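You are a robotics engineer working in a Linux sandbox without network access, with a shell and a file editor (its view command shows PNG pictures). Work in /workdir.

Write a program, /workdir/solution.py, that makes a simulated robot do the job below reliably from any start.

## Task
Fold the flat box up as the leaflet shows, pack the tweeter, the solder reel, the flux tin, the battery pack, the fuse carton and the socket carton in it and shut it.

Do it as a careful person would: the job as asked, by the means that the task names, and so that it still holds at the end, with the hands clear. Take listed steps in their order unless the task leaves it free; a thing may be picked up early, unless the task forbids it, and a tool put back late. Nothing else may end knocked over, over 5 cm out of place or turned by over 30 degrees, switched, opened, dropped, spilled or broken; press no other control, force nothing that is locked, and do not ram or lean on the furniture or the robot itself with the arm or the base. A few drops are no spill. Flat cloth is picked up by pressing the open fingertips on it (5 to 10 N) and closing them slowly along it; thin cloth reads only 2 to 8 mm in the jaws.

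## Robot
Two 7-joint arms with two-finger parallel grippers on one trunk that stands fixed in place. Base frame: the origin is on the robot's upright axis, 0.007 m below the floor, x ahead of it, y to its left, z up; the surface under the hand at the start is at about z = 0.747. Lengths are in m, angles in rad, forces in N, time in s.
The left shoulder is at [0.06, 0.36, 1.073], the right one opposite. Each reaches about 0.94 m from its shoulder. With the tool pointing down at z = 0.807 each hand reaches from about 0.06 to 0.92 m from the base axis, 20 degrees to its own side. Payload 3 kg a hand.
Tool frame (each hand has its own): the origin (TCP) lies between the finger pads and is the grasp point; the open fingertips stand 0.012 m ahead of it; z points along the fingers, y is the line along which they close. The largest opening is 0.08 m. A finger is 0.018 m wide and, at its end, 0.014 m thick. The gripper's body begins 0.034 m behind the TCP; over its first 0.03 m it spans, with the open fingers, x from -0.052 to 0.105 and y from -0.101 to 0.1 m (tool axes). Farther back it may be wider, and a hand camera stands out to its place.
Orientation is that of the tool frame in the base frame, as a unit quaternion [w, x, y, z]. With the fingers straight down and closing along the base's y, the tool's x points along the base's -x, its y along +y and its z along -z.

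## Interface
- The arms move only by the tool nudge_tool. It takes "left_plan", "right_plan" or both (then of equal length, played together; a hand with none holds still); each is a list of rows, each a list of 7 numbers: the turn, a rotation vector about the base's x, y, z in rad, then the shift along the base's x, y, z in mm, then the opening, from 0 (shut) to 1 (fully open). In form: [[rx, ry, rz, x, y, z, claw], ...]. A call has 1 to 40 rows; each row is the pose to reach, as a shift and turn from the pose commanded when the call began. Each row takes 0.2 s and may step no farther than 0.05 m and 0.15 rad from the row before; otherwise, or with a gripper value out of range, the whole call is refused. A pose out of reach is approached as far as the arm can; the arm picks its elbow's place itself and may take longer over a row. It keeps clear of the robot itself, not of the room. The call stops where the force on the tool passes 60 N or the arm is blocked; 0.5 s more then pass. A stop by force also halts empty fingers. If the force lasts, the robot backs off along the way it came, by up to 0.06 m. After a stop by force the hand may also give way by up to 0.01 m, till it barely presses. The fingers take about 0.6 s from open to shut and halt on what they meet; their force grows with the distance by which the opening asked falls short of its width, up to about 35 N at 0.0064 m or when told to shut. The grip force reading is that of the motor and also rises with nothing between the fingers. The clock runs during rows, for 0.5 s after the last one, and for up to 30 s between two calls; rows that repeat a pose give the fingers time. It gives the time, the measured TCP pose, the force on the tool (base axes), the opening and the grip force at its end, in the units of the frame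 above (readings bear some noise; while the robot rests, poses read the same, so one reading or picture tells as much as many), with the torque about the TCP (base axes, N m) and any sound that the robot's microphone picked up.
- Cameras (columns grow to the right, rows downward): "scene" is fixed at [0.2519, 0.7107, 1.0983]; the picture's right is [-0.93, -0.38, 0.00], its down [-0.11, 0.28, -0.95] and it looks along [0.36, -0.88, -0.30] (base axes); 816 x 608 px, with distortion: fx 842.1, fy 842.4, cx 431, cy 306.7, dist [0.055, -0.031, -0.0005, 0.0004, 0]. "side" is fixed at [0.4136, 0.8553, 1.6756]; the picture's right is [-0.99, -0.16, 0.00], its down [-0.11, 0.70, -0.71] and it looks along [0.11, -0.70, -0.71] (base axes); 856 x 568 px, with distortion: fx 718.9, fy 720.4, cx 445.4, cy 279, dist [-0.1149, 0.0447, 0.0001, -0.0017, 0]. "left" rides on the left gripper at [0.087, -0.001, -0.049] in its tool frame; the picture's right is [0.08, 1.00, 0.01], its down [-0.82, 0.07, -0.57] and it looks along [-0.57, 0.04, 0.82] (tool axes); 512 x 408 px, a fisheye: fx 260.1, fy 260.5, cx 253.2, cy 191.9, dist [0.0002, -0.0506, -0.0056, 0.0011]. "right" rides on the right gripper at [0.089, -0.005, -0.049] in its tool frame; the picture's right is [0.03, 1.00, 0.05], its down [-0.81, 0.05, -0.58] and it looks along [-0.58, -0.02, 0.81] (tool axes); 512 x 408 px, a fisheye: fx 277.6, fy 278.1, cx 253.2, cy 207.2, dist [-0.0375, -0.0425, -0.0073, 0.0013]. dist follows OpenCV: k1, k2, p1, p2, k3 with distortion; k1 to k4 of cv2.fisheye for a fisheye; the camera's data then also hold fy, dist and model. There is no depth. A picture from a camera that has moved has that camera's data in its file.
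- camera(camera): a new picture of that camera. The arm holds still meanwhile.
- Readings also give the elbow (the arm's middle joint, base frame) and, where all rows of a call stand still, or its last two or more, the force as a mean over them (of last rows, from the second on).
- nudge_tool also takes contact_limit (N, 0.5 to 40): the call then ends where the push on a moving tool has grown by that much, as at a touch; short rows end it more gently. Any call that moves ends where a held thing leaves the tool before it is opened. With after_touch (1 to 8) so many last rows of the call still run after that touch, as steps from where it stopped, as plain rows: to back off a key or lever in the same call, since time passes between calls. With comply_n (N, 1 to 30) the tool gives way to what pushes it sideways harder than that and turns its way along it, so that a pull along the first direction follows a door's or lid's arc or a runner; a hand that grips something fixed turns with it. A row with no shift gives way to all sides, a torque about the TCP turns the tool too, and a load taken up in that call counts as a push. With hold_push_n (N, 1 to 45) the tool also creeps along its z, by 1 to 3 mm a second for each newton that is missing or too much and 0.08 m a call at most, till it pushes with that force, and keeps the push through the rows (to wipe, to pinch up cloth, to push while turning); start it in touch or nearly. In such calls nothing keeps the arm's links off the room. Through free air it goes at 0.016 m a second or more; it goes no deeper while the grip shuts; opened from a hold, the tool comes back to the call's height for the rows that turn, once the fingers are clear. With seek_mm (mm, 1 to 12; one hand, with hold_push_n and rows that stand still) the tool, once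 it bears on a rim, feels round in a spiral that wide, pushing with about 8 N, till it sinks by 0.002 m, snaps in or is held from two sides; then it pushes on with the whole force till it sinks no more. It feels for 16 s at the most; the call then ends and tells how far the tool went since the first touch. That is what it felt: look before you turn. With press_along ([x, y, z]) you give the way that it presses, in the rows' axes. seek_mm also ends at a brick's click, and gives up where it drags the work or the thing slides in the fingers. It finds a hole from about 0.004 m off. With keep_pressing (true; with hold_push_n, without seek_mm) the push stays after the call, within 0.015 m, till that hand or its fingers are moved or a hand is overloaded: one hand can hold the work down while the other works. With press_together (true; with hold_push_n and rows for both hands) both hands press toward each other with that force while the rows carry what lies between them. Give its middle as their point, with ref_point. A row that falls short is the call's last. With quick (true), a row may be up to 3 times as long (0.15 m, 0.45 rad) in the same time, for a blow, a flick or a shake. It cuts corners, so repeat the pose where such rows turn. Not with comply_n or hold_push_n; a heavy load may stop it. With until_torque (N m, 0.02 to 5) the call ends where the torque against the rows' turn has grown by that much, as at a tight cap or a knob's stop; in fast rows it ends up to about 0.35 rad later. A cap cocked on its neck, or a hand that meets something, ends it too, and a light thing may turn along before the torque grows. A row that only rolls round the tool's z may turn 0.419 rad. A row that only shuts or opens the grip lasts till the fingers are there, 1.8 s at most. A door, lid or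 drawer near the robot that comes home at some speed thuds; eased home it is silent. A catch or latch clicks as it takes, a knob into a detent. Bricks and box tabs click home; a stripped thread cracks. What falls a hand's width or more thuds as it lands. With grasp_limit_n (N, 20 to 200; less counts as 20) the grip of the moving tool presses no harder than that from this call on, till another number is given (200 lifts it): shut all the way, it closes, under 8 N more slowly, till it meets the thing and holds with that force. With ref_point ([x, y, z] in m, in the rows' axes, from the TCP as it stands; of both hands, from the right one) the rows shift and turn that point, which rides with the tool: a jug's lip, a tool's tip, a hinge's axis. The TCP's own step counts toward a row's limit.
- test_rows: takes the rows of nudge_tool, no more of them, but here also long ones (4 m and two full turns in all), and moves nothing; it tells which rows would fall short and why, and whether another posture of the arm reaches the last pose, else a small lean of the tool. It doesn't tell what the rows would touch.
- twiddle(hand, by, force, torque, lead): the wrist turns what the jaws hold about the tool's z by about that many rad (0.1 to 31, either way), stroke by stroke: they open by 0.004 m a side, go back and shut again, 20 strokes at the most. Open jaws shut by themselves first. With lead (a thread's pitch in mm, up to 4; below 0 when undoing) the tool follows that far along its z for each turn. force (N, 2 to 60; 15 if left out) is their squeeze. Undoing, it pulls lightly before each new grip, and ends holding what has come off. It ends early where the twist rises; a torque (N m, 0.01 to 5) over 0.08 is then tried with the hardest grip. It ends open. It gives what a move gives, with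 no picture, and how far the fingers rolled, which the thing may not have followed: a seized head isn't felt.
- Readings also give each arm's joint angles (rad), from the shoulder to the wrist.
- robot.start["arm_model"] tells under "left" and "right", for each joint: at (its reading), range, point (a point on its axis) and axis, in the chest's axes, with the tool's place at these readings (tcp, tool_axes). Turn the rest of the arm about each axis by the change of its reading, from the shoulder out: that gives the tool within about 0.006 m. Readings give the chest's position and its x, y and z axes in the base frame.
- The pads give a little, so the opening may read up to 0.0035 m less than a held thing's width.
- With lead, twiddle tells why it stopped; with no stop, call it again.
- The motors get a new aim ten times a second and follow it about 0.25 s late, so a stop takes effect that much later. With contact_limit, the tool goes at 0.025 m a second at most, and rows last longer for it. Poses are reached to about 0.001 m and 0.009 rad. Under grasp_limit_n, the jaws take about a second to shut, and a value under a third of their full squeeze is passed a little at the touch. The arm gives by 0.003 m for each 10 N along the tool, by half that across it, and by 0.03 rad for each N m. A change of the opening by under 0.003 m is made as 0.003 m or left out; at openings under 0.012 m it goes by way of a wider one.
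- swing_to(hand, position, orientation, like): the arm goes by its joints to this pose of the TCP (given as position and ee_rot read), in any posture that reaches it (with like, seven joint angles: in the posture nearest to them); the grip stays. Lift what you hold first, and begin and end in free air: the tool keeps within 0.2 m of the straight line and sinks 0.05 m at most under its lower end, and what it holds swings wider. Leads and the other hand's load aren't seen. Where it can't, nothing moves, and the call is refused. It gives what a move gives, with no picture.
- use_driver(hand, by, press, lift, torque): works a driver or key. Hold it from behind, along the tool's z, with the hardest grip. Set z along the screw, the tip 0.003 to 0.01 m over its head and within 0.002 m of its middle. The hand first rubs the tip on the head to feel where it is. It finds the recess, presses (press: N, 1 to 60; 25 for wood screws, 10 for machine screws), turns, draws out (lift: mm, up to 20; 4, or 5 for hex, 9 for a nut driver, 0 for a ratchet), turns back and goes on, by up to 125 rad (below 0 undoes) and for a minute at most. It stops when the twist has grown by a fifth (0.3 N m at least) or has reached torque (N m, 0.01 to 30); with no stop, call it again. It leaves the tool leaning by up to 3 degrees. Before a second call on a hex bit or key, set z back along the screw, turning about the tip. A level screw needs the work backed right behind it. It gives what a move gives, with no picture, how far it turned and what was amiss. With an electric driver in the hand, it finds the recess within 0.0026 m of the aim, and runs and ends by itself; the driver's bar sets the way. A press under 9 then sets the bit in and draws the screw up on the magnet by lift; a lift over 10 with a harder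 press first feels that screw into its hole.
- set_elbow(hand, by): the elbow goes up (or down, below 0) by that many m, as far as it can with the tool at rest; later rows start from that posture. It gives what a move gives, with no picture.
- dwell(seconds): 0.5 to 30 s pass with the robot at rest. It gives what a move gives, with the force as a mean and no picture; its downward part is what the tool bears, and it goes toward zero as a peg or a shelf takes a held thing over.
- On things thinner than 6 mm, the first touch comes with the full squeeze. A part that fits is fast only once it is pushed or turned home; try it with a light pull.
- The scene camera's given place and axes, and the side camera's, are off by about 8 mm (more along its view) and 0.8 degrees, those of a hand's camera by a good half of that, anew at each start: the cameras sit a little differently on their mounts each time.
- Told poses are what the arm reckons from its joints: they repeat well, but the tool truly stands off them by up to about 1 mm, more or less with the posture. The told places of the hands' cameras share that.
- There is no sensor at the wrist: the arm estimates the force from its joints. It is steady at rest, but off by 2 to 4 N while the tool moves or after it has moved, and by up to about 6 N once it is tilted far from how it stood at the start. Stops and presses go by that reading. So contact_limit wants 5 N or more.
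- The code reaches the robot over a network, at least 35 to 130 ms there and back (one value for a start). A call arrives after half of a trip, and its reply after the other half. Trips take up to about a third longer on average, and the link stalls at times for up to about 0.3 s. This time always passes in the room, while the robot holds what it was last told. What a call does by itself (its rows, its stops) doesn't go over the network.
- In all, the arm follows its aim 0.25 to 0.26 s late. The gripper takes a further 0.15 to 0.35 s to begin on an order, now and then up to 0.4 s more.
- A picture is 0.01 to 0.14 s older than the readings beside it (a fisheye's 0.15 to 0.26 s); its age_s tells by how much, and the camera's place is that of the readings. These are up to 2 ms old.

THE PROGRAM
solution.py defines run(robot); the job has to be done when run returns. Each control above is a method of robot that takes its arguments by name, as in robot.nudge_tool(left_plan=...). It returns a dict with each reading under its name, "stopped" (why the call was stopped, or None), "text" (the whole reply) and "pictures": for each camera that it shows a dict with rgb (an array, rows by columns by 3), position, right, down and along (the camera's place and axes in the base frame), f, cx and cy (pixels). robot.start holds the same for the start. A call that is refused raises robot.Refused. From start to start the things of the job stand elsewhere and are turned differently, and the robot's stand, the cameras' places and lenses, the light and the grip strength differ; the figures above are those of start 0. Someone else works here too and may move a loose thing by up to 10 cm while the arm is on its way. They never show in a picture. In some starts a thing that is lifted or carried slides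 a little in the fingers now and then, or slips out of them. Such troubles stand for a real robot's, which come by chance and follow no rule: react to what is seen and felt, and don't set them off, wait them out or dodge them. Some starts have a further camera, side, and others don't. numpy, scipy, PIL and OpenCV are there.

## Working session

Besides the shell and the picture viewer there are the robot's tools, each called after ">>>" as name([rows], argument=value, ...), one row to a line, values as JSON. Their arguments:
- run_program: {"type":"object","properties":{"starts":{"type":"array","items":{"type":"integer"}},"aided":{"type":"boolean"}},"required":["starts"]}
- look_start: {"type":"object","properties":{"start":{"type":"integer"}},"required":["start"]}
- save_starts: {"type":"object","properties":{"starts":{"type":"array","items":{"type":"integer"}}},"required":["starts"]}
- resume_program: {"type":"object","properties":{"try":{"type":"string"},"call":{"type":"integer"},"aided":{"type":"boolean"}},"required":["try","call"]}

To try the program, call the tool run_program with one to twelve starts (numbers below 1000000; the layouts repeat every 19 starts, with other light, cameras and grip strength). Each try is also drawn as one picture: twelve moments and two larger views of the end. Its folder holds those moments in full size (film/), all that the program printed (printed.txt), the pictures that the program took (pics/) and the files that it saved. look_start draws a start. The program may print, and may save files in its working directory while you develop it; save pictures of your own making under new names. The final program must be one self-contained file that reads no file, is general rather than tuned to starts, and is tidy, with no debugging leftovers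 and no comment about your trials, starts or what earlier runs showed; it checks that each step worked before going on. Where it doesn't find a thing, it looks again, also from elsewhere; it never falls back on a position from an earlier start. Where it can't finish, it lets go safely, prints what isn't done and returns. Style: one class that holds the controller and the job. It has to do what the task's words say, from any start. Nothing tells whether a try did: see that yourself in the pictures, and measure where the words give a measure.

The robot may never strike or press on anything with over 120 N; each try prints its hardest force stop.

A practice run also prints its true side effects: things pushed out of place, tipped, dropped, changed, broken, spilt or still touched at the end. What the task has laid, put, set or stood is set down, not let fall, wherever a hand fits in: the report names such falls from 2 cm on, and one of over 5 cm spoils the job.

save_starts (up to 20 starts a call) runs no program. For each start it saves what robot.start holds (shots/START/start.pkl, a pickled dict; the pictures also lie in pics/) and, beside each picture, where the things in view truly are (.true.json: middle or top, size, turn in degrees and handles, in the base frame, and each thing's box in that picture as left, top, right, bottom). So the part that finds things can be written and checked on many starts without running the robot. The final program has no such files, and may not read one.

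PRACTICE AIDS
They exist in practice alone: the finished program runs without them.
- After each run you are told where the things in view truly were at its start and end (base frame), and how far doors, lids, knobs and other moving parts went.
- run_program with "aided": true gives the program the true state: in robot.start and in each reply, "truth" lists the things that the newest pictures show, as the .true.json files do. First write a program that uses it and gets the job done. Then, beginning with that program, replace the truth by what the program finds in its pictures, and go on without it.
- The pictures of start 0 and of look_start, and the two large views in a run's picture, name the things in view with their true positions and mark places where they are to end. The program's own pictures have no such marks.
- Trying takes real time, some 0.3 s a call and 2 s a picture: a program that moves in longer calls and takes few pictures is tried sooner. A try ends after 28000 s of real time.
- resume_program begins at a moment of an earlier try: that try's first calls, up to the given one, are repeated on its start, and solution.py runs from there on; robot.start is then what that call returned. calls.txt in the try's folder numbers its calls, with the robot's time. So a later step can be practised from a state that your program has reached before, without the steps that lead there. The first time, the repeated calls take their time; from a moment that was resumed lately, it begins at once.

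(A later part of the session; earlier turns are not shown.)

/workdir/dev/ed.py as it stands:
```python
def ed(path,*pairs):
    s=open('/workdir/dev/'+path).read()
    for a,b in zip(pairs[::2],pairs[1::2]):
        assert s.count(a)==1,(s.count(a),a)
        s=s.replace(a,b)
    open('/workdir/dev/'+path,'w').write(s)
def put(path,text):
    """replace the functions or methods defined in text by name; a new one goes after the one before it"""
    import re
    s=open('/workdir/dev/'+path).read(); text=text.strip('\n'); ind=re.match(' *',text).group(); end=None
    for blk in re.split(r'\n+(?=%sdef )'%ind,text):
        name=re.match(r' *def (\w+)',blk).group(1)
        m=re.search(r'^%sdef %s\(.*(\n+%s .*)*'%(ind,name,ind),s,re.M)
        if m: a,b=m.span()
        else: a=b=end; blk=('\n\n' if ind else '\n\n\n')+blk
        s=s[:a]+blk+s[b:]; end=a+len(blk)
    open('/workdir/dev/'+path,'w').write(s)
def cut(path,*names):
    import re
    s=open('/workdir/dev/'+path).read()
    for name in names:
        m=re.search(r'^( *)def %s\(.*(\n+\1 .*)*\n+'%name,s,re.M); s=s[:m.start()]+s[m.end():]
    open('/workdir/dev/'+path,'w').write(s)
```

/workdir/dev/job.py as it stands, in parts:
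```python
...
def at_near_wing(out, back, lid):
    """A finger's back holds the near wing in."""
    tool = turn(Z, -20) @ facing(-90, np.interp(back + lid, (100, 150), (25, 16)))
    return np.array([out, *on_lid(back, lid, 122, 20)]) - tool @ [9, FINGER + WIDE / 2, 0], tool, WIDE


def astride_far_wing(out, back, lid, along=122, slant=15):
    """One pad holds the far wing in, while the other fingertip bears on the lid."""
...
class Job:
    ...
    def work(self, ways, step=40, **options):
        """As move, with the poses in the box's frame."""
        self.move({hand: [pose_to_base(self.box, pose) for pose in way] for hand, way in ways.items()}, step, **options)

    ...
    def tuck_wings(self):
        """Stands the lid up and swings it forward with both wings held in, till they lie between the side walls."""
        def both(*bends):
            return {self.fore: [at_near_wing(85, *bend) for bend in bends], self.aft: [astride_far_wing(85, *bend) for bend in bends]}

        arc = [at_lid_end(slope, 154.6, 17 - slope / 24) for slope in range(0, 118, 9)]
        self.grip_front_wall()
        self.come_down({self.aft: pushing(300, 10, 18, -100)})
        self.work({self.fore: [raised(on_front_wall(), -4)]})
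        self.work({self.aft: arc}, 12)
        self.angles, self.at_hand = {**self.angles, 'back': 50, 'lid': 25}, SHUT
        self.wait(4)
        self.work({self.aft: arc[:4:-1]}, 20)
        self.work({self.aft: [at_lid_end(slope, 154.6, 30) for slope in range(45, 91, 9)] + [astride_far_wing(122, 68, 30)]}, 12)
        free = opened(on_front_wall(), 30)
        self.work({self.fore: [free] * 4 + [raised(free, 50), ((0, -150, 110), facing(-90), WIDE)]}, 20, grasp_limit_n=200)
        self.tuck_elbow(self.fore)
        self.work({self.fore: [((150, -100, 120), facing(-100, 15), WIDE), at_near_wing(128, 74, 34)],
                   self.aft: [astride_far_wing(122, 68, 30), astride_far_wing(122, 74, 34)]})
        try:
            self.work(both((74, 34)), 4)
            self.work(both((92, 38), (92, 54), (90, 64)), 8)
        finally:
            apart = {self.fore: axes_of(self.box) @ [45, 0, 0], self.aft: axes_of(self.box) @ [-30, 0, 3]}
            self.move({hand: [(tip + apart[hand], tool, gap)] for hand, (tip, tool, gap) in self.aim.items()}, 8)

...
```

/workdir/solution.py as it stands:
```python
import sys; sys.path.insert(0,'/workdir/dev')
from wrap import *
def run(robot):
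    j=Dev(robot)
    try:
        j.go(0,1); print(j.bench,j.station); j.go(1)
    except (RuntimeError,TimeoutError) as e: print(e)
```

```bash
cd /workdir/dev; ./S 106 | tr '|' '\n' | grep '!' | cut -c1-160; cat S; cat F; cat build.py
```

```text
 ! 71 lower (left: touch
 ! 289 fold_front (left: the held thing left the tool; the commanded pose is now the 
 ! 290 fold_front (left: the held thing left the tool; the commanded pose is now the 
 ! 302 press_tabs (left: the held thing left the tool; the commanded pose is now the 
 ! 320 press_tabs (left: the held thing left the tool; the commanded pose is now the 
 ! 339 press_tabs (left: the held thing left the tool; the commanded pose is now the 
 ! 345 press_tabs heard: click, click
 ! 997 tuck_wings (right: 69 N (the readin
 ! 105 lower (right: touch
 ! 345 press_tabs heard: click, click
#!/bin/bash
# short summary of runs
for d in /workdir/runs/$1*; do echo "== $(basename $d)"; sed 's/ b\[[^]]*\] y-\?[0-9]*//; s/stopped in row [0-9]* //; s/the force on the tool //; s/changed by as much.*/touch/; s/passed its limit at//; s/(the reading.*//; s/ hand)//; s/ [0-9]*s #/ #/' $d/rep.txt | tr -d "[]'" | tr -s ' ' | tr '\n' '|' | cut -c1-1500; echo; done
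#!/bin/bash
/workdir/dev/L $1 $2 $3 | sed 's/fold_front://; s/press_tabs:/p/; s/raise_edge:/re/; s/ y-\?0//; s/ fe[+-]=[0-9]*//g; s/-0\b/0/g'
g=open('/workdir/dev/geo.py').read(); j=open('/workdir/dev/job.py').read().replace('from geo import *\n','')
open('/workdir/solution.py','w').write('"""Folds a flat mailer box as its leaflet shows, packs six parts in it and shuts it."""\n'+g.rstrip()+'\n'+j.rstrip()+'\n\n\ndef run(robot):\n    Job(robot).run()\n')
```

```bash
cd /workdir/dev; ./F 106_start20 975 1003 | cut -c1-230; cat ../runs/106_start20/printed.txt | grep -v '^ *[0-9]' | cut -c1-200 | head -20
```

```text
977 grip_front_wall:689 l[0 -78 22] f[2 -1 -3] g9 b[0 0 1]
978 hover:251 r[-57 255 211] f[1 1 0] b[1 0 1]
980 hover:251 r[-79 282 153] f[0 0 -1] b[0 0 1]
981 hover:251 r[-90 294 125] f[1 -2 0] b[1 0 1]
982 hover:251 r[-100 308 95] f[0 1 0] b[1 0 1]
986 tuck_wings:886 l[-1 -78 21] f[1 -3 8] g9 b[0 0 1]
987 tuck_wings:887 r[-100 233 113] f[0 1 -1] b[0 0 1]
988 tuck_wings:887 r[-100 29 172] f[0 2 1] b[0 0 1] ba=90 li=25
989 tuck_wings:889 l[-1 -77 22] f[0 -2 8] g9 b[0 0 1]
990 tuck_wings:890 r[-100 223 124] f[0 1 0] b[0 0 1]
991 tuck_wings:890 r[-99 233 113] f[-1 1 -1] b[0 0 1]
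992 tuck_wings:891 l[-1 -77 22] f[0 -2 8] g9 r[-86 81 163] f[-2 2 0] b[0 0 1] ba=78 li=15
993 tuck_wings:893 l[0 -150 110] f[-1 -2 -2] b[0 -1 1]
995 tuck_wings:895 l[177 30 134] f[2 -1 -1] r[-86 56 158] f[-1 1 1] b[2 -11 1] y2 ba=82
996 tuck_wings:898 l[138 29 133] f[12 -3 -2] g79 r[-53 58 158] f[-13 3 -1] b[9 -32 1] y1 w-=78 ba=76 w+=117
997 tuck_wings:899 l[131 -42 98] f[-1 0 0] r[-62 -13 130] f[-5 0 4] b[4 -46 1] y11 w-=69 ba=67 li=57 w+=107
998 tuck_wings:902 l[178 -41 99] f[-1 0 -3] r[-89 -12 133] f[1 1 0] b[0 -45 1] y12 w-=58 ba=74 li=44 w+=62
999 rise:265 l[179 -42 109] f[-2 -3 -3] r[-89 -12 133] f[0 0 0] b[0 -45 1] y12
[ 411.5 -494.3  748.6  186. ] [519.6   0.  748.6 186. ]
Setback in moving the solder reel aside: stopped in row 6 (left hand): the force on the tool changed by as much as was asked; the commanded pose now lies on the row's line, as far along as the tool go
Setback in shutting the lid: stopped in row 16 (right hand): the force on the tool passed its limit at 69 N (the readings are from after the stop); the commanded pose is now the measured one
```

```bash
cd /workdir/dev; cat geo.py
```

```text
from contextlib import suppress
from itertools import product

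import cv2
import numpy as np
from scipy import ndimage
from scipy.optimize import least_squares, linear_sum_assignment
from scipy.spatial.transform import Rotation

X, Y, Z = np.eye(3)
HANDS = ('left', 'right')


# ---------------------------------------------------------------- geometry

def sind(a):
    return np.sin(np.radians(a))


def cosd(a):
    return np.cos(np.radians(a))


def unit(v):
    return v / (np.linalg.norm(v, axis=-1, keepdims=True) + 1e-9)


def turn(axis, degrees=1.0):
    return cv2.Rodrigues(np.asarray(axis, float) * np.radians(degrees))[0]


def axes_of(frame):
    """A frame is (x, y, z, yaw). It is mirrored where need be, so that its x always points to the robot."""
    return turn(Z, frame[3]) * [1 if cosd(frame[3]) < 0 else -1, 1, 1]


def to_base(frame, points):
    return np.asarray(points, float) @ axes_of(frame).T + frame[:3]


def to_frame(frame, points):
    return (np.asarray(points, float) - frame[:3]) @ axes_of(frame)


def lattice(*axes):
    return np.stack(np.meshgrid(*axes, indexing='ij'), -1)


# ---------------------------------------------------------------- the box

def cutting_plan():
    """Each panel's parent and outline in the flat blank; its crease joins the first and last corner."""
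    def band(*half):
        return np.array([*half, *[(-x, y) for x, y in half[::-1]]])

    plan = {'floor': (None, band((96.5, -81.5), (96.5, 81.5))),
            'front': ('floor', band((97.5, -81.5), (97.5, -126.5))),
            'top': ('front', band((94, -126.5), (94, -133.6))),
            'inner': ('top', band((94, -133.6), (92, -177), (70, -177), (70, -179.5), (37, -179.5), (37, -177))),
            'back': ('floor', band((96.5, 81.5), (96.5, 126.5))),
            'lid': ('back', band((93, 126.5), (93, 279.6))),
            'flap': ('lid', band((88.5, 279.6), (76.5, 319)))}
    for s, tag in ((1, '+'), (-1, '-')):
        for name, parent, corners in (
                ('side', 'floor', [(96.5, -78.4), (142, -78.4), (142, 78.4), (96.5, 78.4)]),
                ('front ear', 'side' + tag, [(99.5, -78.4), (99.5, -137.5), (129.5, -137.5), (140.5, -117), (140.5, -78.4)]),
                ('back ear', 'side' + tag, [(99.5, 78.4), (99.5, 132), (129.5, 132), (140.5, 112), (140.5, 78.4)]),
                ('wing', 'lid', [(92, 133), (106, 140), (118, 152), (126, 165), (130, 177), (130, 261.5), (92, 275)])):
            plan[name + tag] = (parent, np.array(corners) * [s, 1])
    return plan


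PANELS = cutting_plan()
CARD = 3.0


def edge_marks(corners, spacing=6.0):
    """Points along a panel's outline, in its middle plane, with their outward directions."""
    sense = np.sign(cv2.contourArea(np.float32(corners), oriented=True))
    points, outward = [], []
    for a, b in zip(corners, np.roll(corners, -1, 0)):
        n = int(np.ceil(np.linalg.norm(b - a) / spacing))
        points += [[*(a + (b - a) * (k + .5) / n), CARD / 2] for k in range(n)]
        outward += [sense * np.cross([*unit(b - a), 0], Z)] * n
    return np.array(points), np.array(outward)


MARKS = {name: edge_marks(corners) for name, (_, corners) in PANELS.items()}
OWNER = np.concatenate([[name] * len(points) for name, (points, _) in MARKS.items()])
CREASES = {name: (np.array([*c[0], CARD / 2]), np.sign(cv2.contourArea(np.float32(c), oriented=True))
                  * np.array([*unit(c[0] - c[-1]), 0])) for name, (_, c) in PANELS.items()}


def folded(angles):
    """The edge marks of the box with these crease angles: places, outward directions, face normals."""
    placed, marks = {None: (np.eye(3), np.zeros(3))}, []
    for name, (parent, _) in PANELS.items():
        R, t = placed[parent]
        pivot, axis = CREASES[name]
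        fold = turn(axis, angles.get(name, 0))
        R, t = placed[name] = R @ fold, t + R @ (pivot - fold @ pivot)
        points, outward = MARKS[name]
        marks.append([points @ R.T + t, outward @ R.T, np.tile(R[:, 2], (len(points), 1))])
    return np.concatenate(marks, axis=1)


# ---------------------------------------------------------------- pictures

def eye(view):
    """The camera's place and axes, corrected for how it sits on its bracket."""
    return view['at'] + view['axes'] @ view['seat'][:3], view['axes'] @ turn(view['seat'][3:])


def project(view, points):
    at, axes = eye(view)
    x, y, z = np.moveaxis((points - at) @ axes, -1, 0)
    r = np.hypot(x, y) + 1e-9
    angle = np.minimum(np.arctan2(r, z), 1.2)
    scale = angle * np.polyval([*view['dist'][::-1], 1], angle ** 2) / r
    return np.stack([x * scale * view['f'] + view['cx'], y * scale * view['fy'] + view['cy']], -1)


def sample(image, pixels):
    pixels = np.float32(pixels)
    return cv2.remap(image, pixels[..., 0], pixels[..., 1], cv2.INTER_LINEAR, borderValue=(np.nan,) * 4)


def make_view(picture, tcp, tool, gap, seat):
    """A hand camera's picture, blanked outside the lens and where the hand itself shows."""
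    view = {key: picture[key] for key in ('f', 'fy', 'cx', 'cy', 'dist')}
    view.update(at=np.array(picture['position']) * 1000, seat=seat,
                axes=Rotation.from_matrix(np.column_stack([picture[k] for k in ('right', 'down', 'along')])).as_matrix())
    rgb = cv2.GaussianBlur(np.float32(picture['rgb']), (0, 0), .7)
    clear = np.zeros(rgb.shape[:2], np.uint8)
    cv2.circle(clear, (round(view['cx']), round(view['cy'])), round(.47 * rgb.shape[1]), 1, -1)
    for s in (1, -1):
        for ys, zs in (((gap / 2 - 6, gap / 2 + 21), (-12, 20)), ((gap / 2 - 6, gap / 2 + 36), (-34, -4)), ((0, 110), (-45, -27))):
            corners = lattice([-10, 14], s * np.linspace(*ys, 4), zs).reshape(-1, 3) @ tool.T + tcp
            cv2.fillConvexPoly(clear, cv2.convexHull(np.int32(project(view, corners))), 0)
    rgb[clear == 0] = np.nan
    view.update(rgb=rgb, grey=rgb.mean(2))
    return view


def outline(view, frame, angles, whole=False):
    """The marks on the box's silhouette: their numbers, face offsets, pixels and outward pixel directions."""
    points, outward, normal = folded(angles)
    squareness = (unit(to_frame(frame, eye(view)[0]) - points) * normal).sum(1)
    offset = np.sign(squareness)[:, None] * CARD / 2
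    points = points + normal * offset
    pixels, ahead, out = project(view, to_base(frame, [points, points + np.cross(normal, outward), points + outward]))
    across = unit((ahead - pixels)[:, ::-1] * [1, -1])
    across *= np.sign((across * (out - pixels)).sum(1))[:, None]
    drawn = pixels - pixels.min(0) + 8
    covered = np.zeros(np.int32(drawn.max(0) + 9)[::-1], np.float32)
    for name in PANELS:
        cv2.fillPoly(covered, [np.int32(np.round(drawn[OWNER == name]))], 1)
    beyond = sample(covered, drawn[:, None] + across[:, None] * np.array([[2.5], [5]]))
    seen = sample(view['grey'], pixels[:, None] + across[:, None] * np.array([[-4], [4]]))
    keep = np.flatnonzero((beyond.max(1) < .5) & (whole | np.isfinite(seen).all(1)) & (abs(squareness) > .15))
    return keep, offset[keep], pixels[keep], across[keep]


def find_edges(view, pixels, across, reach):
    """Along each direction, the offset of the best step from light to dark, and whether there is one."""
    steps = np.arange(-reach - 1, reach + 1.1, .25)
    line = sample(view['grey'], pixels[:, None] + across[:, None] * steps[:, None])
    drop = cv2.GaussianBlur(np.nan_to_num(line[:, :-8] - line[:, 8:]), (7, 1), 0)
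    best = (drop * (1 - .4 * (steps[4:-4] / reach) ** 2)).argmax(1)
    rows = np.arange(len(best))
    return steps[best + 4], (drop[rows, best] > .08 * line[rows, best]) & (abs(steps[best + 4]) < reach)


def search_box(views, frame, angles, shifts, turns):
    """The few frames, among these shifts and turns, whose silhouette is lightest inside and darkest outside."""
    points, outward, _ = folded(angles)
    shifts = lattice(*shifts, [0]).reshape(-1, 1, 3)
    score = np.zeros((len(turns), len(shifts)))
    for view in views:
        keep = outline(view, frame, angles, whole=True)[0][::7]
        for i, by in enumerate(turns):
            inside, outside = (sample(view['grey'], project(view, shifts + to_base(frame + [0, 0, 0, by], marks)))
                               for marks in points[keep] + np.multiply.outer([-10, 10], outward[keep]))
            score[i] += np.nansum(np.clip(np.log((inside + 4) / (outside + 4)), -.3, .5), axis=1)
    return [frame + [*shifts[score[i].argmax(), 0], turns[i]] for i in np.argsort(-score.max(1))[:6]]


def fit_box(views, frame, angles, loose=(), calibrate=False, level=True, reaches=(16, 8, 4, 3)):
    """Fits the frame and the loose creases to the pictures; with calibrate, also the height and the cameras' seats."""
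    seats = list({id(view['seat']): view['seat'] for view in views}.values()) if calibrate else []
    prior = np.concatenate([frame, [angles[name] for name in loose], np.zeros(6 * len(seats))])
    spread = np.concatenate([[30, 30, 20 if calibrate and level else .01, 10], [10] * len(loose), [3, 3, 5, .35, .35, .35] * len(seats)])
    state = np.concatenate([prior[:4 + len(loose)], *seats])

    def unpack(values):
        for seat, part in zip(seats, values[4 + len(loose):].reshape(-1, 6)):
            seat[:] = part
        return values[:4], {**angles, **dict(zip(loose, values[4:]))}

    def misfit(values):
        now, bends = unpack(values)
        points, _, normal = folded(bends)
        errors = [((project(view, to_base(now, points[keep] + normal[keep] * offset)) - goal) * across).sum(1)
                  for view, keep, offset, goal, across in matches]
        errors = np.concatenate([[], *errors]) / (reach / 6)
        return np.concatenate([np.sign(errors) * np.sqrt(np.log1p(errors ** 2)), 2 * (values - prior) / spread])

    for reach in reaches:
        matches = []
        for view in views:
            keep, offset, pixels, across = outline(view, *unpack(state))
            if len(keep):
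                shift, ok = find_edges(view, pixels, across, reach)
                matches.append((view, keep[ok], offset[ok], (pixels + across * shift[:, None])[ok], across[ok]))
        state = least_squares(misfit, state, x_scale='jac', ftol=1e-3, max_nfev=12).x
    return unpack(state)


def support(views, frame, angles):
    """For each mark on the box's silhouette, 1 where it lies on an edge in its picture, else -1."""
    hits = []
    for view in views:
        keep, _, pixels, across = outline(view, frame, angles)
        if len(keep):
            hits += list(find_edges(view, pixels, across, 2)[1])
    return np.where(hits, 1, -1)


def agreement(views, frame, angles):
    marks = support(views, frame, angles)
    return np.sum(marks > 0) / max(len(marks), 40)


def ear_angle(view, frame, angles, name):
    """An ear that is folded in stands within the box's silhouette, but its cut top edge shows as a brown line."""
    def brownness(angle):
        points, outward, normal = folded({**angles, name: angle})[:, OWNER == name]
        lines = to_base(frame, points + np.multiply.outer([0, -4.5, 4.5], normal))[:, outward[:, 2] > .7]
        tint = np.log(sample(view['rgb'], project(view, lines)) + 1) @ [1, 0, -1]
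        return np.nan_to_num(tint[0] - tint[1:].mean(0)).mean()

    best = max(range(40, 125, 2), key=brownness)
    return best if brownness(best) > .05 else 0


def find_box(views, guess, angles, span, turns):
    """The box's frame, within these spans and turns of a guess."""
    shifts = [np.arange(-half, half + 1, 16) for half in span]
    frames = [fit_box(views, frame, angles, reaches=(20, 10, 6))[0] for frame in search_box(views, guess, angles, shifts, turns)]
    return max(frames, key=lambda frame: agreement(views, frame, angles))


# ---------------------------------------------------------------- the bench and the parts

CELL = 4.0
TALL = 400
CELLS = lattice(np.arange(200, 1060, CELL), np.arange(-800, 720, CELL), [0.0])[:, :, 0]

# hue (None for black), usual size, whether round, share of the height (from the top) that has the hue
PARTS = {'tweeter': (None, (42, 42, 19), True, .3),
         'solder reel': (133, (42, 42, 20), True, 1),
         'flux tin': (48, (41, 41, 18), True, .3),
         'battery pack': (221, (52, 30, 16), False, 1),
         'fuse carton': (0, (47, 30, 18), False, .8),
         'socket carton': (23, (48, 32, 20), False, .8)}


def morph(image, operation, cells):
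    return cv2.morphologyEx(np.float32(image), operation, cv2.getStructuringElement(cv2.MORPH_ELLIPSE, (cells, cells)))


def colours(view, points):
    """The colours at these points, as shares of the card's white."""
    return np.float32(sample(view['rgb'], project(view, points)) / view['white'])


def against(rgb, wood):
    """How much lighter than the wood these colours are, and how their tint differs (logarithms)."""
    ratio = np.log((rgb + .02) / (wood + .02))
    return ratio.mean(-1), ratio - ratio.mean(-1, keepdims=True)


def unlike(rgb, wood):
    """Over 1 for colours that the wood does not take on, even in a shadow."""
    light, tint = against(rgb, wood)
    return np.nan_to_num(np.hypot(np.maximum(light / .3, -light / .7), np.linalg.norm(tint, axis=-1) / .13))


def likeness(rgb, hue, wood):
    """How strongly each pixel shows a part's colour."""
    if hue is None:
        light, tint = against(rgb, wood)
        dark = np.clip(.1 - light - np.clip(tint @ [1, 0, -1], -.4, .4), 0, 1.2) / 2
        return np.nan_to_num(dark * np.clip(2 - np.ptp(rgb, axis=-1) / .12, 0, 1))
    h, s, v = cv2.split(cv2.cvtColor(np.nan_to_num(rgb), cv2.COLOR_RGB2HSV))
    floor, width, gain = (np.ptp(wood), 22, 1) if hue < 90 else (.03, 45, 2)
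    return gain * np.maximum(s * v - floor, 0) * np.exp(-(((h - hue + 180) % 360 - 180) / width) ** 2)


def score_parts(views, wood, height):
    """For each part and cell, how much a patch of that part's colour and size shows there, white print included."""
    total, weights = 0, .01
    for view in views:
        top = colours(view, CELLS + [0, 0, height + 17])
        nearness = 300 / np.linalg.norm(CELLS + [0, 0, height] - view['at'], axis=2)
        weight = morph(np.isfinite(top[..., 0]), cv2.MORPH_ERODE, 13) * nearness ** 4
        white = np.nan_to_num(np.maximum(top[..., 2] - wood[2] - .05, 0))
        patches = []
        for hue, _, disc, _ in PARTS.values():
            patch = likeness(top, hue, wood)
            if hue is not None:
                patch = np.minimum(morph(patch, cv2.MORPH_DILATE, 9), patch + 2 * white)
            patch = morph(patch, cv2.MORPH_CLOSE, 5)
            patches.append(cv2.GaussianBlur(morph(patch, cv2.MORPH_OPEN, 7) - morph(patch, cv2.MORPH_OPEN, 19), (0, 0), 2.5))
        total, weights = total + weight * np.array(patches), weights + weight
    return np.float32(total / weights)


def find_parts(views, wood, allowed, height):
    """Where the parts are, of those that show."""
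    scores = score_parts(views, wood, height)
    best = scores.max(0)
    rows, cols = np.nonzero((best == morph(best, cv2.MORPH_DILATE, 13)) & (best > .06) & allowed)
    table = scores[:, rows, cols]
    return {list(PARTS)[i]: CELLS[rows[j], cols[j]] + [0, 0, height]
            for i, j in zip(*linear_sum_assignment(-table)) if table[i, j] > .06}


def fit_silhouette(hull, slant, size, disc):
    """Fits a disc or a block of about this size, seen at a slant, to an outline: misfit, middle, yaw and scale."""
    angles, yaws = np.arange(0, 360, 6), np.arange(90, 270, 2)[:, None]
    ways = np.column_stack([cosd(angles), sind(angles)])
    extent = (hull @ ways.T).max(0)
    middle = 2 * extent @ ways / len(ways)
    extent = extent - ways @ middle - size[2] / 2 * abs(ways @ slant)
    radius = size[0] / 2 if disc else 2
    models = radius + (size[0] / 2 - radius) * abs(cosd(angles - yaws)) + (size[1] / 2 - radius) * abs(sind(angles - yaws))
    scales = np.clip(models @ extent / (models ** 2).sum(1), .88, 1.14)
    misfits = np.sqrt(np.mean((extent - scales[:, None] * models) ** 2, axis=1))
    best = misfits.argmin()
    return misfits[best], middle, yaws[best, 0], scales[best]


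def patches(like, dark):
    """The strength of each peak and the patch round it. Dark ones are cut at several levels, and rid of narrow shadows."""
    peaks, count = ndimage.label((like == ndimage.maximum_filter(like, 41)) & (like > .15))
    for number, cut in product(range(1, count + 1), (.5, .65, .8) if dark else (.3,)):
        peak = like[peaks == number][0]
        labels = ndimage.label(cv2.morphologyEx(np.uint8(like > cut * peak), cv2.MORPH_CLOSE, np.ones((5, 5))))[0]
        patch = labels == labels[peaks == number][0]
        labels, pieces = ndimage.label(morph(ndimage.binary_fill_holes(patch), cv2.MORPH_OPEN, 33) if dark else patch)
        yield from ((peak, labels == piece + 1) for piece in range(pieces))


def fit_part(view, name, near, wood, others, span):
    """The frame and the size, as it lies, of a part that shows near this place and not at the others' places; or None."""
    hue, (length, width, height), disc, share = PARTS[name]
    faces = [((length, width, height), disc, share), ((length, height * (share if disc else 1), width), False, 1 - disc * .7),
             ((width, height, length), False, 1 - disc * .7)]
    middle = near[:3] + height / 2 * Z
    top = colours(view, lattice(*[np.arange(-span, span)] * 2, [0])[:, :, 0] + middle)
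    like = cv2.GaussianBlur(likeness(top, hue, wood), (0, 0), .8)
    whole = cv2.erode(np.uint8(np.isfinite(top[..., 0])), None, iterations=2, borderValue=0)
    fits = []
    for peak, patch in patches(cv2.morphologyEx(like, cv2.MORPH_TOPHAT, np.ones((61, 61))), hue is None):
        hull = cv2.convexHull(np.argwhere(patch))[:, 0] - span + middle[:2]
        slant = (hull.mean(0) - view['at'][:2]) / (view['at'][2] - middle[2])
        for k, (size, round_face, shown) in enumerate(faces):
            misfit, place, yaw, scale = fit_silhouette(hull, slant * shown, size, round_face)
            place -= slant * (size[2] * (1 - shown / 2) - height / 2) * (not disc or round_face)
            if misfit < 2.5 and whole[patch].all() and all(np.linalg.norm(place - other[:2]) > 22 for other in others):
                doubt = misfit + .4 * (k > 0) + np.linalg.norm(place - near[:2]) / 100 - 2 * peak
                fits.append((doubt, (np.r_[place, near[2], yaw], scale * np.maximum(size, height))))
    return min(fits, key=lambda fit: fit[0])[1] if fits else None


def find_rim(tops, through, heading, offsets, turns, half):
    """The straight line of strongest colour change near a given one: a point on it and its inward heading."""
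    def strength(offset, by):
        inward = turn(Z, heading + by)
        line = through + inward[:, 0] * offset + np.outer(np.arange(-half, half, 8), inward[:, 1])
        cells = (line + np.multiply.outer([6, -6], inward[:, :1].T) - CELLS[0, 0])[..., 1::-1] / CELL
        light, tint = against(*np.concatenate([sample(top, cells) for top in tops], axis=1))
        steps = np.column_stack([light, 4 * tint])[np.isfinite(light)]
        return np.linalg.norm(np.median(steps, axis=0)) if len(steps) > 40 else 0

    offset, by = max(lattice(offsets, turns).reshape(-1, 2), key=lambda line: strength(*line))
    return through + turn(Z, heading + by)[:, 0] * offset, heading + by


def smooth_wood(top, where):
    """The colour that bare wood would have in each cell of this picture."""
    x, y, _ = np.moveaxis(CELLS / 1000, -1, 0)
    where = where & np.isfinite(top[..., 0])
    x, y = np.clip(x, x[where].min(), x[where].max()), np.clip(y, y[where].min(), y[where].max())
    terms, logs = np.stack([x ** 0, x, y, x * x, x * y, y * y], -1), np.log(top + .02)
    fit = np.median(logs[where], axis=0)
    for _ in range(4):
        error = np.linalg.norm(logs - fit, axis=2)
        near = where & (error <= np.percentile(error[where], 75))
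        fit = terms @ np.linalg.lstsq(terms[near], logs[near], rcond=None)[0]
    return np.exp(fit) - .02


def chart_bench(views, frame):
    """The wood's colour, the bench's frame at its front right corner, and how high things may stand on each cell."""
    blank = np.zeros(CELLS.shape[:2], np.uint8)
    marks = (to_base(frame, folded({})[0]) - CELLS[0, 0])[:, 1::-1] / CELL
    for name in PANELS:
        cv2.fillPoly(blank, [np.int32(np.round(marks[OWNER == name]))], 1)
    blank = morph(blank, cv2.MORPH_DILATE, 7) > 0
    tops = [np.where(blank[..., None], np.nan, colours(view, CELLS + [0, 0, frame[2]])) for view in views]

    front, heading = find_rim(tops, 255 * X, 0, np.arange(0, frame[0] - 310, 4), np.arange(-14, 15), 500)
    deep = turn(Z, heading)[:, 0]
    end, _ = find_rim(tops, front + 220 * deep, heading + 90, np.arange(-780, -430, 4), [0], 200)
    bench = np.array([*(end - 220 * deep)[:2], frame[2], heading + 180])
    ahead, beyond, _ = np.moveaxis(to_frame(bench, CELLS), -1, 0)

    open_bench = (ahead < -8) & (beyond < -8) & ~blank
    wood = np.nanmedian(np.array(tops)[:, open_bench & (ahead > -380)], axis=(0, 1))
    even = [top / smooth_wood(top, open_bench & (ahead > -400)) * wood for top in tops]
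    top = np.ma.median(np.ma.masked_invalid(even), axis=0).filled(np.nan)
    taken = open_bench & (unlike(top, wood) > 1)
    distance, nearest = ndimage.distance_transform_edt(np.isnan(top[..., 0]) & open_bench, return_indices=True)
    suspect = taken[tuple(nearest)] & (distance < 10)
    bulky = morph(morph(suspect, cv2.MORPH_CLOSE, 3), cv2.MORPH_OPEN, 19)
    bulky = morph(morph(bulky, cv2.MORPH_DILATE, 11) * suspect, cv2.MORPH_CLOSE, 15)
    heights = np.where((bulky > 0) | (beyond > 0), TALL, 16 * ndimage.binary_opening(taken, np.ones((2, 2))))
    return wood, bench, heights
```

```bash
cd /workdir/dev; ./F 106_start20 999 1200 | cut -c1-200 | grep -v -E 'hover|look_from'
```

```text
999 rise:265 l[179 -42 109] f[-2 -3 -3] r[-89 -12 133] f[0 0 0] b[0 -45 1] y12
1014 grip_front_wall:689 l[0 -78 22] f[0 0 -1] g9 b[2 0 1]
1020 tuck_wings:886 l[-1 -78 22] f[1 -1 8] g9 b[2 0 1]
1022 tuck_wings:887 l[-1 -78 22] f[1 -1 8] g9 r[-99 220 126] f[0 0 0] b[2 0 1]
1023 tuck_wings:887 l[-1 -77 22] f[1 -1 8] g9 r[-100 30 171] f[0 1 2] b[1 0 1] fl=90
1024 tuck_wings:889 l[-1 -77 22] f[1 -1 8] g9 b[1 0 1]
1025 tuck_wings:890 l[-1 -77 22] f[1 -2 8] g9 r[-100 233 112] f[0 -1 -1] b[1 0 1]
1026 tuck_wings:891 l[-1 -77 22] f[1 -1 8] g9 r[-86 82 163] f[-1 1 1] b[1 0 1] ba=64 li=35
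1027 tuck_wings:893 l[0 -150 110] f[0 0 -3] b[1 0 1]
1029 tuck_wings:895 l[177 29 133] f[-3 -1 -2] r[-85 56 158] f[-1 1 1] b[1 0 1] ba=71 li=38
1030 tuck_wings:898 l[137 29 134] f[6 -2 0] r[-51 58 159] f[-8 2 -1] b[4 -4 1] y1 w-=98 ba=69 w+=114
1031 tuck_wings:899 l[141 -49 67] f[14 -10 -4] g78 r[-55 -18 98] f[-16 8 5] b[-2 10 4] y5 t2 s+=91 w-=100 s-=92 ba=85 li=68 w+=92
1032 tuck_wings:902 l[181 -46 68] f[-2 -2 -2] r[-77 -23 95] f[0 0 2] b[-11 8 1] y4 w-=89 ba=89 li=64
1033 tuck_flap:906 r[-65 42 73] f[-1 0 3] b[-8 31 1] y4 s-=90 li=74
1034 tuck_flap:907 l[181 -47 118] f[-1 -2 0] b[-9 30 1] y4
1035 tuck_flap:908 l[-1 -150 132] f[2 -2 -2] b[-9 30 1] y4
1040 tuck_flap:910 l[0 -72 75] f[-1 1 -2] b[-10 28 1] y4 li=73
1041 tuck_flap:911 l[0 -72 56] f[-1 0 -1] r[-67 37 67] f[2 4 21] b[-12 26 1] y4 li=75
1042 tuck_flap:912 l[0 -224 110] f[-1 0 -2] r[-67 37 67] f[1 3 21] b[-12 26 1] y4
1043 tuck_flap:913 r[-68 -31 66] f[2 5 35] b[-14 -43 1] y4 to=84
1044 tuck_flap:914 r[-68 -31 66] f[1 4 35] b[-14 -43 1] y4 to=87
1045 rise:265 l[0 -224 110] f[0 0 -3] r[-65 -31 110] f[0 1 0] b[-11 -43 1] y4 ba=86 li=66
1051 shut:875 r[-65 42 152] f[1 1 2] b[0 1 1]
1052 tuck_flap:906 r[-65 41 73] f[1 -1 5] b[0 1 1] li=71
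1053 tuck_flap:907 l[24 -97 270] f[0 0 -2] b[0 1 1] be-=90
1054 tuck_flap:908 l[-1 -148 132] f[-1 0 -2] b[0 2 1]
1056 tuck_flap:910 l[0 -71 75] f[-1 0 -2] b[0 1 1] ba=84 fl=94
1057 tuck_flap:911 l[-1 -72 56] f[0 -2 -3] r[-65 37 58] f[1 0 3] b[0 3 1] ba=86 li=84 fl=100
1058 tuck_flap:912 l[0 -223 110] f[1 -2 -2] b[0 3 1] fl=94
1059 tuck_flap:913 r[-65 -32 46] f[1 0 2] b[0 3 1] ba=88 li=92
1060 tuck_flap:914 b[0 3 1]
1061 rise:265 l[0 -224 109] f[1 -3 -2] r[-65 -31 109] f[0 0 -1] b[0 3 1]
```

```bash
cd /workdir/dev; cat R; ls ../runs/106_start20/*.pkl | xargs -n1 basename | grep -v '^c' | sort -n | tr '\n' ' '; echo; for n in 104_start2 104_start7 104_start11; do ls ../runs/$n/*.pkl | xargs -n1 basename | grep -v '^c' | sort -n | tail -4 | tr '\n' ' '; echo; done
```

```text
#!/bin/bash
# R state:first:last[:split] ...  -> resume script that picks the state by the robot's clock
cat > /workdir/solution.py <<EOF
import sys; sys.path.insert(0,'/workdir/dev')
from wrap import *
def run(robot):
    job.ATTEMPTS=3
    st,a,b,*sp=min((x.split(':') for x in '$*'.split()),key=lambda x:abs(pickle.load(open(f'/workdir/runs/{x[0]}.pkl','rb'))['reply']['clock']-robot.start['clock']))
    j=Dev(robot,st); j.split=int(sp[0]) if sp else 0
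    try: j.go(int(a),int(b))
    except (RuntimeError,TimeoutError) as e: print(e)
EOF
42.pkl 101.pkl 119.pkl 150.pkl 181.pkl 200.pkl 225.pkl 240.pkl 245.pkl 259.pkl 264.pkl 352.pkl 358.pkl 363.pkl 377.pkl 393.pkl 399.pkl 415.pkl 422.pkl 452.pkl 473.pkl 505.pkl 533.pkl 560.pkl 588.pkl 617.pkl 643.pkl 675.pkl 692.pkl 722.pkl 752.pkl 778.pkl 809.pkl 882.pkl 954.pkl 961.pkl 972.pkl 1009.pkl 1050.pkl 1065.pkl 
696.pkl 704.pkl 719.pkl 752.pkl 
860.pkl 867.pkl 880.pkl 912.pkl 
1088.pkl 1095.pkl 1105.pkl 1139.pkl 
```

```bash
cd /workdir/dev; cp job.py job_ctx13.py; python - <<'E'
from ed import *
ed('job.py',"range(45, 91, 9)] + [astride_far_wing(122, 68, 30)]}, 12)","range(45, 82, 9)] + [astride_far_wing(122, 62, 27)]}, 12)",
"at_near_wing(128, 74, 34)],","at_near_wing(128, 66, 29)],",
"[astride_far_wing(122, 68, 30), astride_far_wing(122, 74, 34)]})","[astride_far_wing(122, 62, 27), astride_far_wing(122, 66, 29)]})",
"self.work(both((74, 34)), 4)","self.work(both((66, 29)), 4)",
"self.work(both((92, 38), (92, 54), (90, 64)), 8)","self.work(both((76, 34), (92, 38), (92, 54), (90, 64)), 8)")
E
./R 106_start20/972:17:17 104_start2/719:17:17 104_start7/880:17:17; sed -n 1,200p wrap.py | head -120 | cut -c1-200
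```

```text
import sys,pickle,warnings,traceback; sys.path.insert(0,'/workdir/dev'); warnings.simplefilter('ignore')
import job
from job import *
np.set_printoptions(precision=1,suppress=True,linewidth=200)
NAMES={'front wall':'front','wall top':'top','inner wall':'inner','back wall':'back','lid':'lid','lid flap':'flap'}
for a,b in(('side','side'),('front ear','front ear'),('back ear','back ear'),('lid wing','wing')): NAMES['right '+a]=b+'+'; NAMES['left '+a]=b+'-'
SH=lambda n:''.join(w[0] for w in n.split())+(n[-1] if n[-1] in'+-' else n[1])
class Proxy:
    def __init__(s,r,n): s.r=r; s.n=n; s.start=r.start; s.Refused=r.Refused; s.T={}; s.age={}; s.eat(r.start)
    def eat(s,x):
        for t in x.get('truth',[]): s.T[t['name']]=t; s.age[t['name']]=s.n
    def __getattr__(s,k):
        def f(**a):
            x=getattr(s.r,k)(**a); s.n+=1; s.eat(x)
            if 'clock' in x:
                s.clock=x['clock']; g=sys._getframe(1)
                while g.f_code.co_name in('move','work','wait','squeeze'): g=g.f_back
                j=getattr(s,'job',None); ex=[l for l in x['text'].split('\n') if not l.startswith(('left_','right_','chest','clock','left joints','right joints','stops so far','hardest press'))]
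                if ex and k!='swing_to': print('  !',s.n,g.f_code.co_name,[e[:90] for e in ex],file=open('rep.txt','a'))
                if j is not None and j.box is not None:
                    j.reply=x; t=f'{s.n} {s.clock:.0f}s {g.f_code.co_name}:{g.f_lineno}'
                    for h in HANDS:
                        if h+'_plan' in a or np.linalg.norm(x[h+'_contact_force'])>8: t+=f" {h[0]}{to_frame(j.box,j.measured(h)[0]).round()} f{(np.array(x[h+'_contact_force'])@axes_of(j.box)).round()}
                    open('joints.txt','a').write(repr((s.n,g.f_code.co_name,[x[h+'_joint angles'] for h in HANDS],[x[h+'_elbow'] for h in HANDS]))+'\n')
                    open('log.txt','a').write(' '.join((t+' '+j.truth()).replace('. ',' ').replace('.]',']').split())+'\n')
            return x
        return f
class Dev(Job):
    def __init__(s,robot,state=None,call=None):
        n=0; robot.start.setdefault('arm_model',pickle.load(open('/workdir/shots/0/start.pkl','rb'))['arm_model'])
        if state: n=int(state.split('/')[1]); D=pickle.load(open(f'/workdir/runs/{state}.pkl','rb')); fresh='left_position' in robot.start; robot.start.update({} if fresh else D['reply'])
        super().__init__(Proxy(robot,n)); s.robot.job=s; s.shown={}
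        if state:
            s.clicks=D.get('heard','').count('click'); s.__dict__.update(D); s.robot.T={**D['T'],**s.robot.T}; s.robot.clock=robot.start['clock']
            s.views=[{**v,'rgb':np.float32(v['rgb']),'grey':np.float32(v['rgb']).mean(2)} for v in s.views]
            if call: s.robot.n=call; s.reply=robot.start; s.aim={h:s.measured(h) for h in HANDS}
    def true_angles(s):
        A={NAMES[n[9:]]:t['now'] for n,t in s.robot.T.items() if 'now' in t and n[9:] in NAMES}
        T,age=s.robot.T,s.robot.age; L='flat box lid'
        if age.get(L,0)>age.get('flat box back wall',0):
            b=T['flat box']; _,y,z=to_frame(np.r_[np.array(b['centre'])*1000,b['yaw']],np.array(T[L]['centre'])*1000)
            A['back']=np.degrees(np.arctan2(z,y-80.5)-np.arctan2(76.5*sind(A['lid']),45+76.5*cosd(A['lid'])))
        return A if s.fore=='left' else {k.translate({43:45,45:43}):v for k,v in A.items()}
    def truth(s):
        b=s.robot.T.get('flat box')
        if not b: return ''
        return f"b{to_frame(s.box,np.array(b['centre'])*1000).round()} y{(b['yaw']-s.box[3]+180)%360-180:.0f} "+(f"t{b['tilt']} " if b['tilt'] else '')+' '.join(f'{SH(k)}={v:.0f}' for k,v in s.true_an
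    def save(s,pre=''):
        D={k:v for k,v in s.__dict__.items() if k!='robot'}; D['tangles']=s.true_angles(); D['T']=dict(s.robot.T)
        D['views']=[{**v,'rgb':np.float16(v['rgb']),'grey':None} for v in s.views]
        D['reply']={k:v for k,v in s.reply.items() if k!='pictures'}
        pickle.dump(D,open(f'{pre}{s.robot.n}.pkl','wb'))
    def work(s,ways,*a,**k):
        if not getattr(s,'split',0): return super().work(ways,*a,**k)
        for i in range(0,max(map(len,ways.values())),s.split): super().work({h:w[i:i+s.split] or w[-1:] for h,w in ways.items()},*a,**k)
    def go(s,first=0,last=99):
        for k,(task,*a) in list(enumerate(s.steps()))[first:last]:
            try: s.achieve(task,*a)
            finally: s.report(f'#{k}')
    def inspect(s,*a,**k):
        new=not s.views
        try: return super().inspect(*a,**k)
        finally:
            if new and s.views: s.save()
    def close_up(s,hand,place):
        v=super().close_up(hand,place); s.views=[v]; s.save('c'); s.views=[]; return v
    def report(s,tag):
        A=s.true_angles(); s.__dict__.setdefault('told',{})
        print(s.robot.n,f'{s.robot.clock:.0f}s',tag,'%.2f'%agreement(s.views,s.box,s.angles),' '.join(s.truth().split()),' '.join(f'{SH(k)}={v:.0f}/{s.angles[k]:.0f}' for k,v in A.items() if abs(v-s.t
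        s.save()
```

>>> resume_program(try="106_start20", call=972, aided=true)

```text
start 20: the program ran to its end; ended at 1689 s after 0 calls; force stops 0; side effects: none; picture: runs/107_start20/film.png
truly, at the start (base frame, m): flat box middle [0.558, 0.194, 0.75], turned 145.0 degrees; tweeter middle [0.531, -0.247, 0.758], turned -88.0 degrees; flat box inside top [0.557, 0.193, 0.751], turned 145.0 degrees; solder reel middle [0.562, 0.428, 0.758], turned -79.0 degrees; flux tin middle [0.453, -0.296, 0.757], turned -30.0 degrees; battery pack middle [0.378, 0.327, 0.756], turned 62.0 degrees; fuse carton middle [0.639, 0.432, 0.758], turned -68.0 degrees; socket carton middle [0.649, -0.369, 0.758], turned 143.0 degrees; flat box right front ear middle [0.521, 0.35, 0.75], turned to -0.0 degrees (shut 90.0, open 0.0); flat box right side middle [0.46, 0.262, 0.75], turned to 0.0 degrees (shut 90.0, open 0.0); flat box front wall middle [0.617, 0.28, 0.75], turned to -0.0 degrees (shut 90.0, open 0.0); flat box wall top middle [0.632, 0.301, 0.75], turned to -0.0 degrees (shut 90.0, open 0.0); flat box inner wall middle [0.646, 0.322, 0.75], turned to 0.0 degrees (shut 90.0, open 0.0); blue jack plug middle [0.513, 0.538, 0.755], turned 147.0 degrees; flat box left lid wing middle [0.53, -0.037, 0.75], turned to 0.0 degrees (shut 90.0, open 0.0); flat box right back ear middle [0.401, 0.177, 0.75], turned to 0.0 degrees (shut 90.0, open 0.0)
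truly, at the end (base frame, m): flat box middle [0.559, 0.0, 0.75], turned -174.0 degrees; tweeter middle [0.565, -0.042, 0.761], turned -92.0 degrees; flat box inside top [0.559, -0.001, 0.751], turned -174.0 degrees; solder reel middle [0.613, -0.032, 0.761], turned -119.0 degrees; flux tin middle [0.514, -0.044, 0.76], turned -17.0 degrees; battery pack middle [0.555, 0.024, 0.759], turned 6.0 degrees; fuse carton middle [0.498, 0.017, 0.761], turned -174.0 degrees; socket carton middle [0.615, 0.028, 0.761], turned -174.0 degrees; flat box wall top middle [0.55, 0.079, 0.795], turned to 83.8 degrees (shut 90.0, open 0.0); flat box lid flap middle [0.587, -0.27, 0.8], turned to 94.1 degrees (shut 90.0, open 0.0); flat box front wall middle [0.55, 0.082, 0.772], turned to 89.4 degrees (shut 90.0, open 0.0); flat box inner wall middle [0.551, 0.075, 0.773], turned to 95.2 degrees (shut 90.0, open 0.0); flat box right front ear middle [0.482, 0.071, 0.773], turned to 89.6 degrees (shut 90.0, open 0.0); flat box left lid wing middle [0.681, -0.19, 0.783], turned to 57.5 degrees (shut 90.0, open 0.0); flat box left front ear middle [0.618, 0.086, 0.773], turned to 89.6 degrees (shut 90.0, open 0.0); flat box lid middle [0.58, -0.2, 0.768], turned to 4.5 degrees (shut 90.0, open 0.0)
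truly, parts that move: flat box right front ear turns from 90 (shut) to 0 (open) degrees: -0 at the start, -10.3 to 140.2 on the way, 89.6 at the end; flat box right side turns from 90 (shut) to 0 (open) degrees: 0 at the start, 0 to 141.8 on the way, 88.9 at the end; flat box front wall turns from 90 (shut) to 0 (open) degrees: -0 at the start, -0 to 93.5 on the way, 89.4 at the end; flat box wall top turns from 90 (shut) to 0 (open) degrees: -0 at the start, -0 to 98.9 on the way, 83.8 at the end; flat box inner wall turns from 90 (shut) to 0 (open) degrees: 0 at the start, 0 to 110 on the way, 95.2 at the end; flat box left lid wing turns from 90 (shut) to 0 (open) degrees: 0 at the start, 0 to 108.9 on the way, 57.5 at the end; flat box right back ear turns from 90 (shut) to 0 (open) degrees: 0 at the start, -10.5 to 159.4 on the way, 92.7 at the end; flat box left front ear turns from 90 (shut) to 0 (open) degrees: -0 at the start, -11 to 138.6 on the way, 89.6 at the end
```

```bash
cd /workdir/dev; ./R 106_start20/972:17:18 104_start2/719:17:18 104_start7/880:17:18
```

```text
(no output)
```

>>> resume_program(try="106_start20", call=972, aided=true)

```text
start 20: the program ran to its end; ended at 1897 s after 94 calls; force stops 1, the hardest at 61 N; side effects: none; picture: runs/108_start20/film.png
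truly, at the start (base frame, m): flat box middle [0.558, 0.194, 0.75], turned 145.0 degrees; tweeter middle [0.531, -0.247, 0.758], turned -88.0 degrees; flat box inside top [0.557, 0.193, 0.751], turned 145.0 degrees; solder reel middle [0.562, 0.428, 0.758], turned -79.0 degrees; flux tin middle [0.453, -0.296, 0.757], turned -30.0 degrees; battery pack middle [0.378, 0.327, 0.756], turned 62.0 degrees; fuse carton middle [0.639, 0.432, 0.758], turned -68.0 degrees; socket carton middle [0.649, -0.369, 0.758], turned 143.0 degrees; flat box right front ear middle [0.521, 0.35, 0.75], turned to -0.0 degrees (shut 90.0, open 0.0); flat box right side middle [0.46, 0.262, 0.75], turned to 0.0 degrees (shut 90.0, open 0.0); flat box front wall middle [0.617, 0.28, 0.75], turned to -0.0 degrees (shut 90.0, open 0.0); flat box wall top middle [0.632, 0.301, 0.75], turned to -0.0 degrees (shut 90.0, open 0.0); flat box inner wall middle [0.646, 0.322, 0.75], turned to 0.0 degrees (shut 90.0, open 0.0); blue jack plug middle [0.513, 0.538, 0.755], turned 147.0 degrees; flat box left lid wing middle [0.53, -0.037, 0.75], turned to 0.0 degrees (shut 90.0, open 0.0); flat box right back ear middle [0.401, 0.177, 0.75], turned to 0.0 degrees (shut 90.0, open 0.0)
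truly, at the end (base frame, m): flat box middle [0.575, -0.034, 0.75], turned -171.0 degrees; tweeter middle [0.581, -0.081, 0.761], turned -88.0 degrees; flat box inside top [0.575, -0.036, 0.751], turned -171.0 degrees; solder reel middle [0.626, -0.045, 0.761], turned -100.0 degrees; flux tin middle [0.517, -0.062, 0.76], turned -18.0 degrees; battery pack middle [0.57, -0.015, 0.759], turned 9.0 degrees; fuse carton middle [0.512, -0.026, 0.761], turned -170.0 degrees; socket carton middle [0.63, -0.006, 0.761], turned -172.0 degrees; flat box lid flap middle [0.563, 0.039, 0.814], turned to 75.9 degrees (shut 90.0, open 0.0); flat box wall top middle [0.563, 0.043, 0.795], turned to 82.1 degrees (shut 90.0, open 0.0); flat box front wall middle [0.562, 0.046, 0.772], turned to 89.4 degrees (shut 90.0, open 0.0); flat box inner wall middle [0.563, 0.039, 0.774], turned to 96.9 degrees (shut 90.0, open 0.0); flat box lid middle [0.576, -0.043, 0.813], turned to 78.3 degrees (shut 90.0, open 0.0); flat box right lid wing middle [0.484, -0.051, 0.797], turned to 87.9 degrees (shut 90.0, open 0.0); flat box left lid wing middle [0.667, -0.021, 0.797], turned to 86.9 degrees (shut 90.0, open 0.0); flat box right side middle [0.48, -0.05, 0.772], turned to 90.3 degrees (shut 90.0, open 0.0)
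truly, parts that move: flat box right front ear turns from 90 (shut) to 0 (open) degrees: -0 at the start, -0 to -0 on the way, -0 at the end; flat box right side turns from 90 (shut) to 0 (open) degrees: 0 at the start, 0 to 91.7 on the way, 90.3 at the end; flat box front wall turns from 90 (shut) to 0 (open) degrees: -0 at the start, -0 to 89.6 on the way, 89.4 at the end; flat box wall top turns from 90 (shut) to 0 (open) degrees: -0 at the start, -0 to 83.8 on the way, 82.1 at the end; flat box inner wall turns from 90 (shut) to 0 (open) degrees: 0 at the start, 0 to 96.9 on the way, 96.9 at the end; flat box left lid wing turns from 90 (shut) to 0 (open) degrees: 0 at the start, 0 to 100.3 on the way, 86.9 at the end; flat box right back ear turns from 90 (shut) to 0 (open) degrees: 0 at the start, 0 to 92.6 on the way, 89.3 at the end; flat box lid flap turns from 90 (shut) to 0 (open) degrees: 94.1 at the start, 60.3 to 94.1 on the way, 75.9 at the end
Setback in shutting the lid: out of reach
Setback in shutting the lid: stopped in row 20 (right hand): the force on the tool passed its limit at 61 N (the readings are from after the stop); the commanded pose is now the measured one
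Setback in shutting the lid: the front wall was missed
shutting the lid
```

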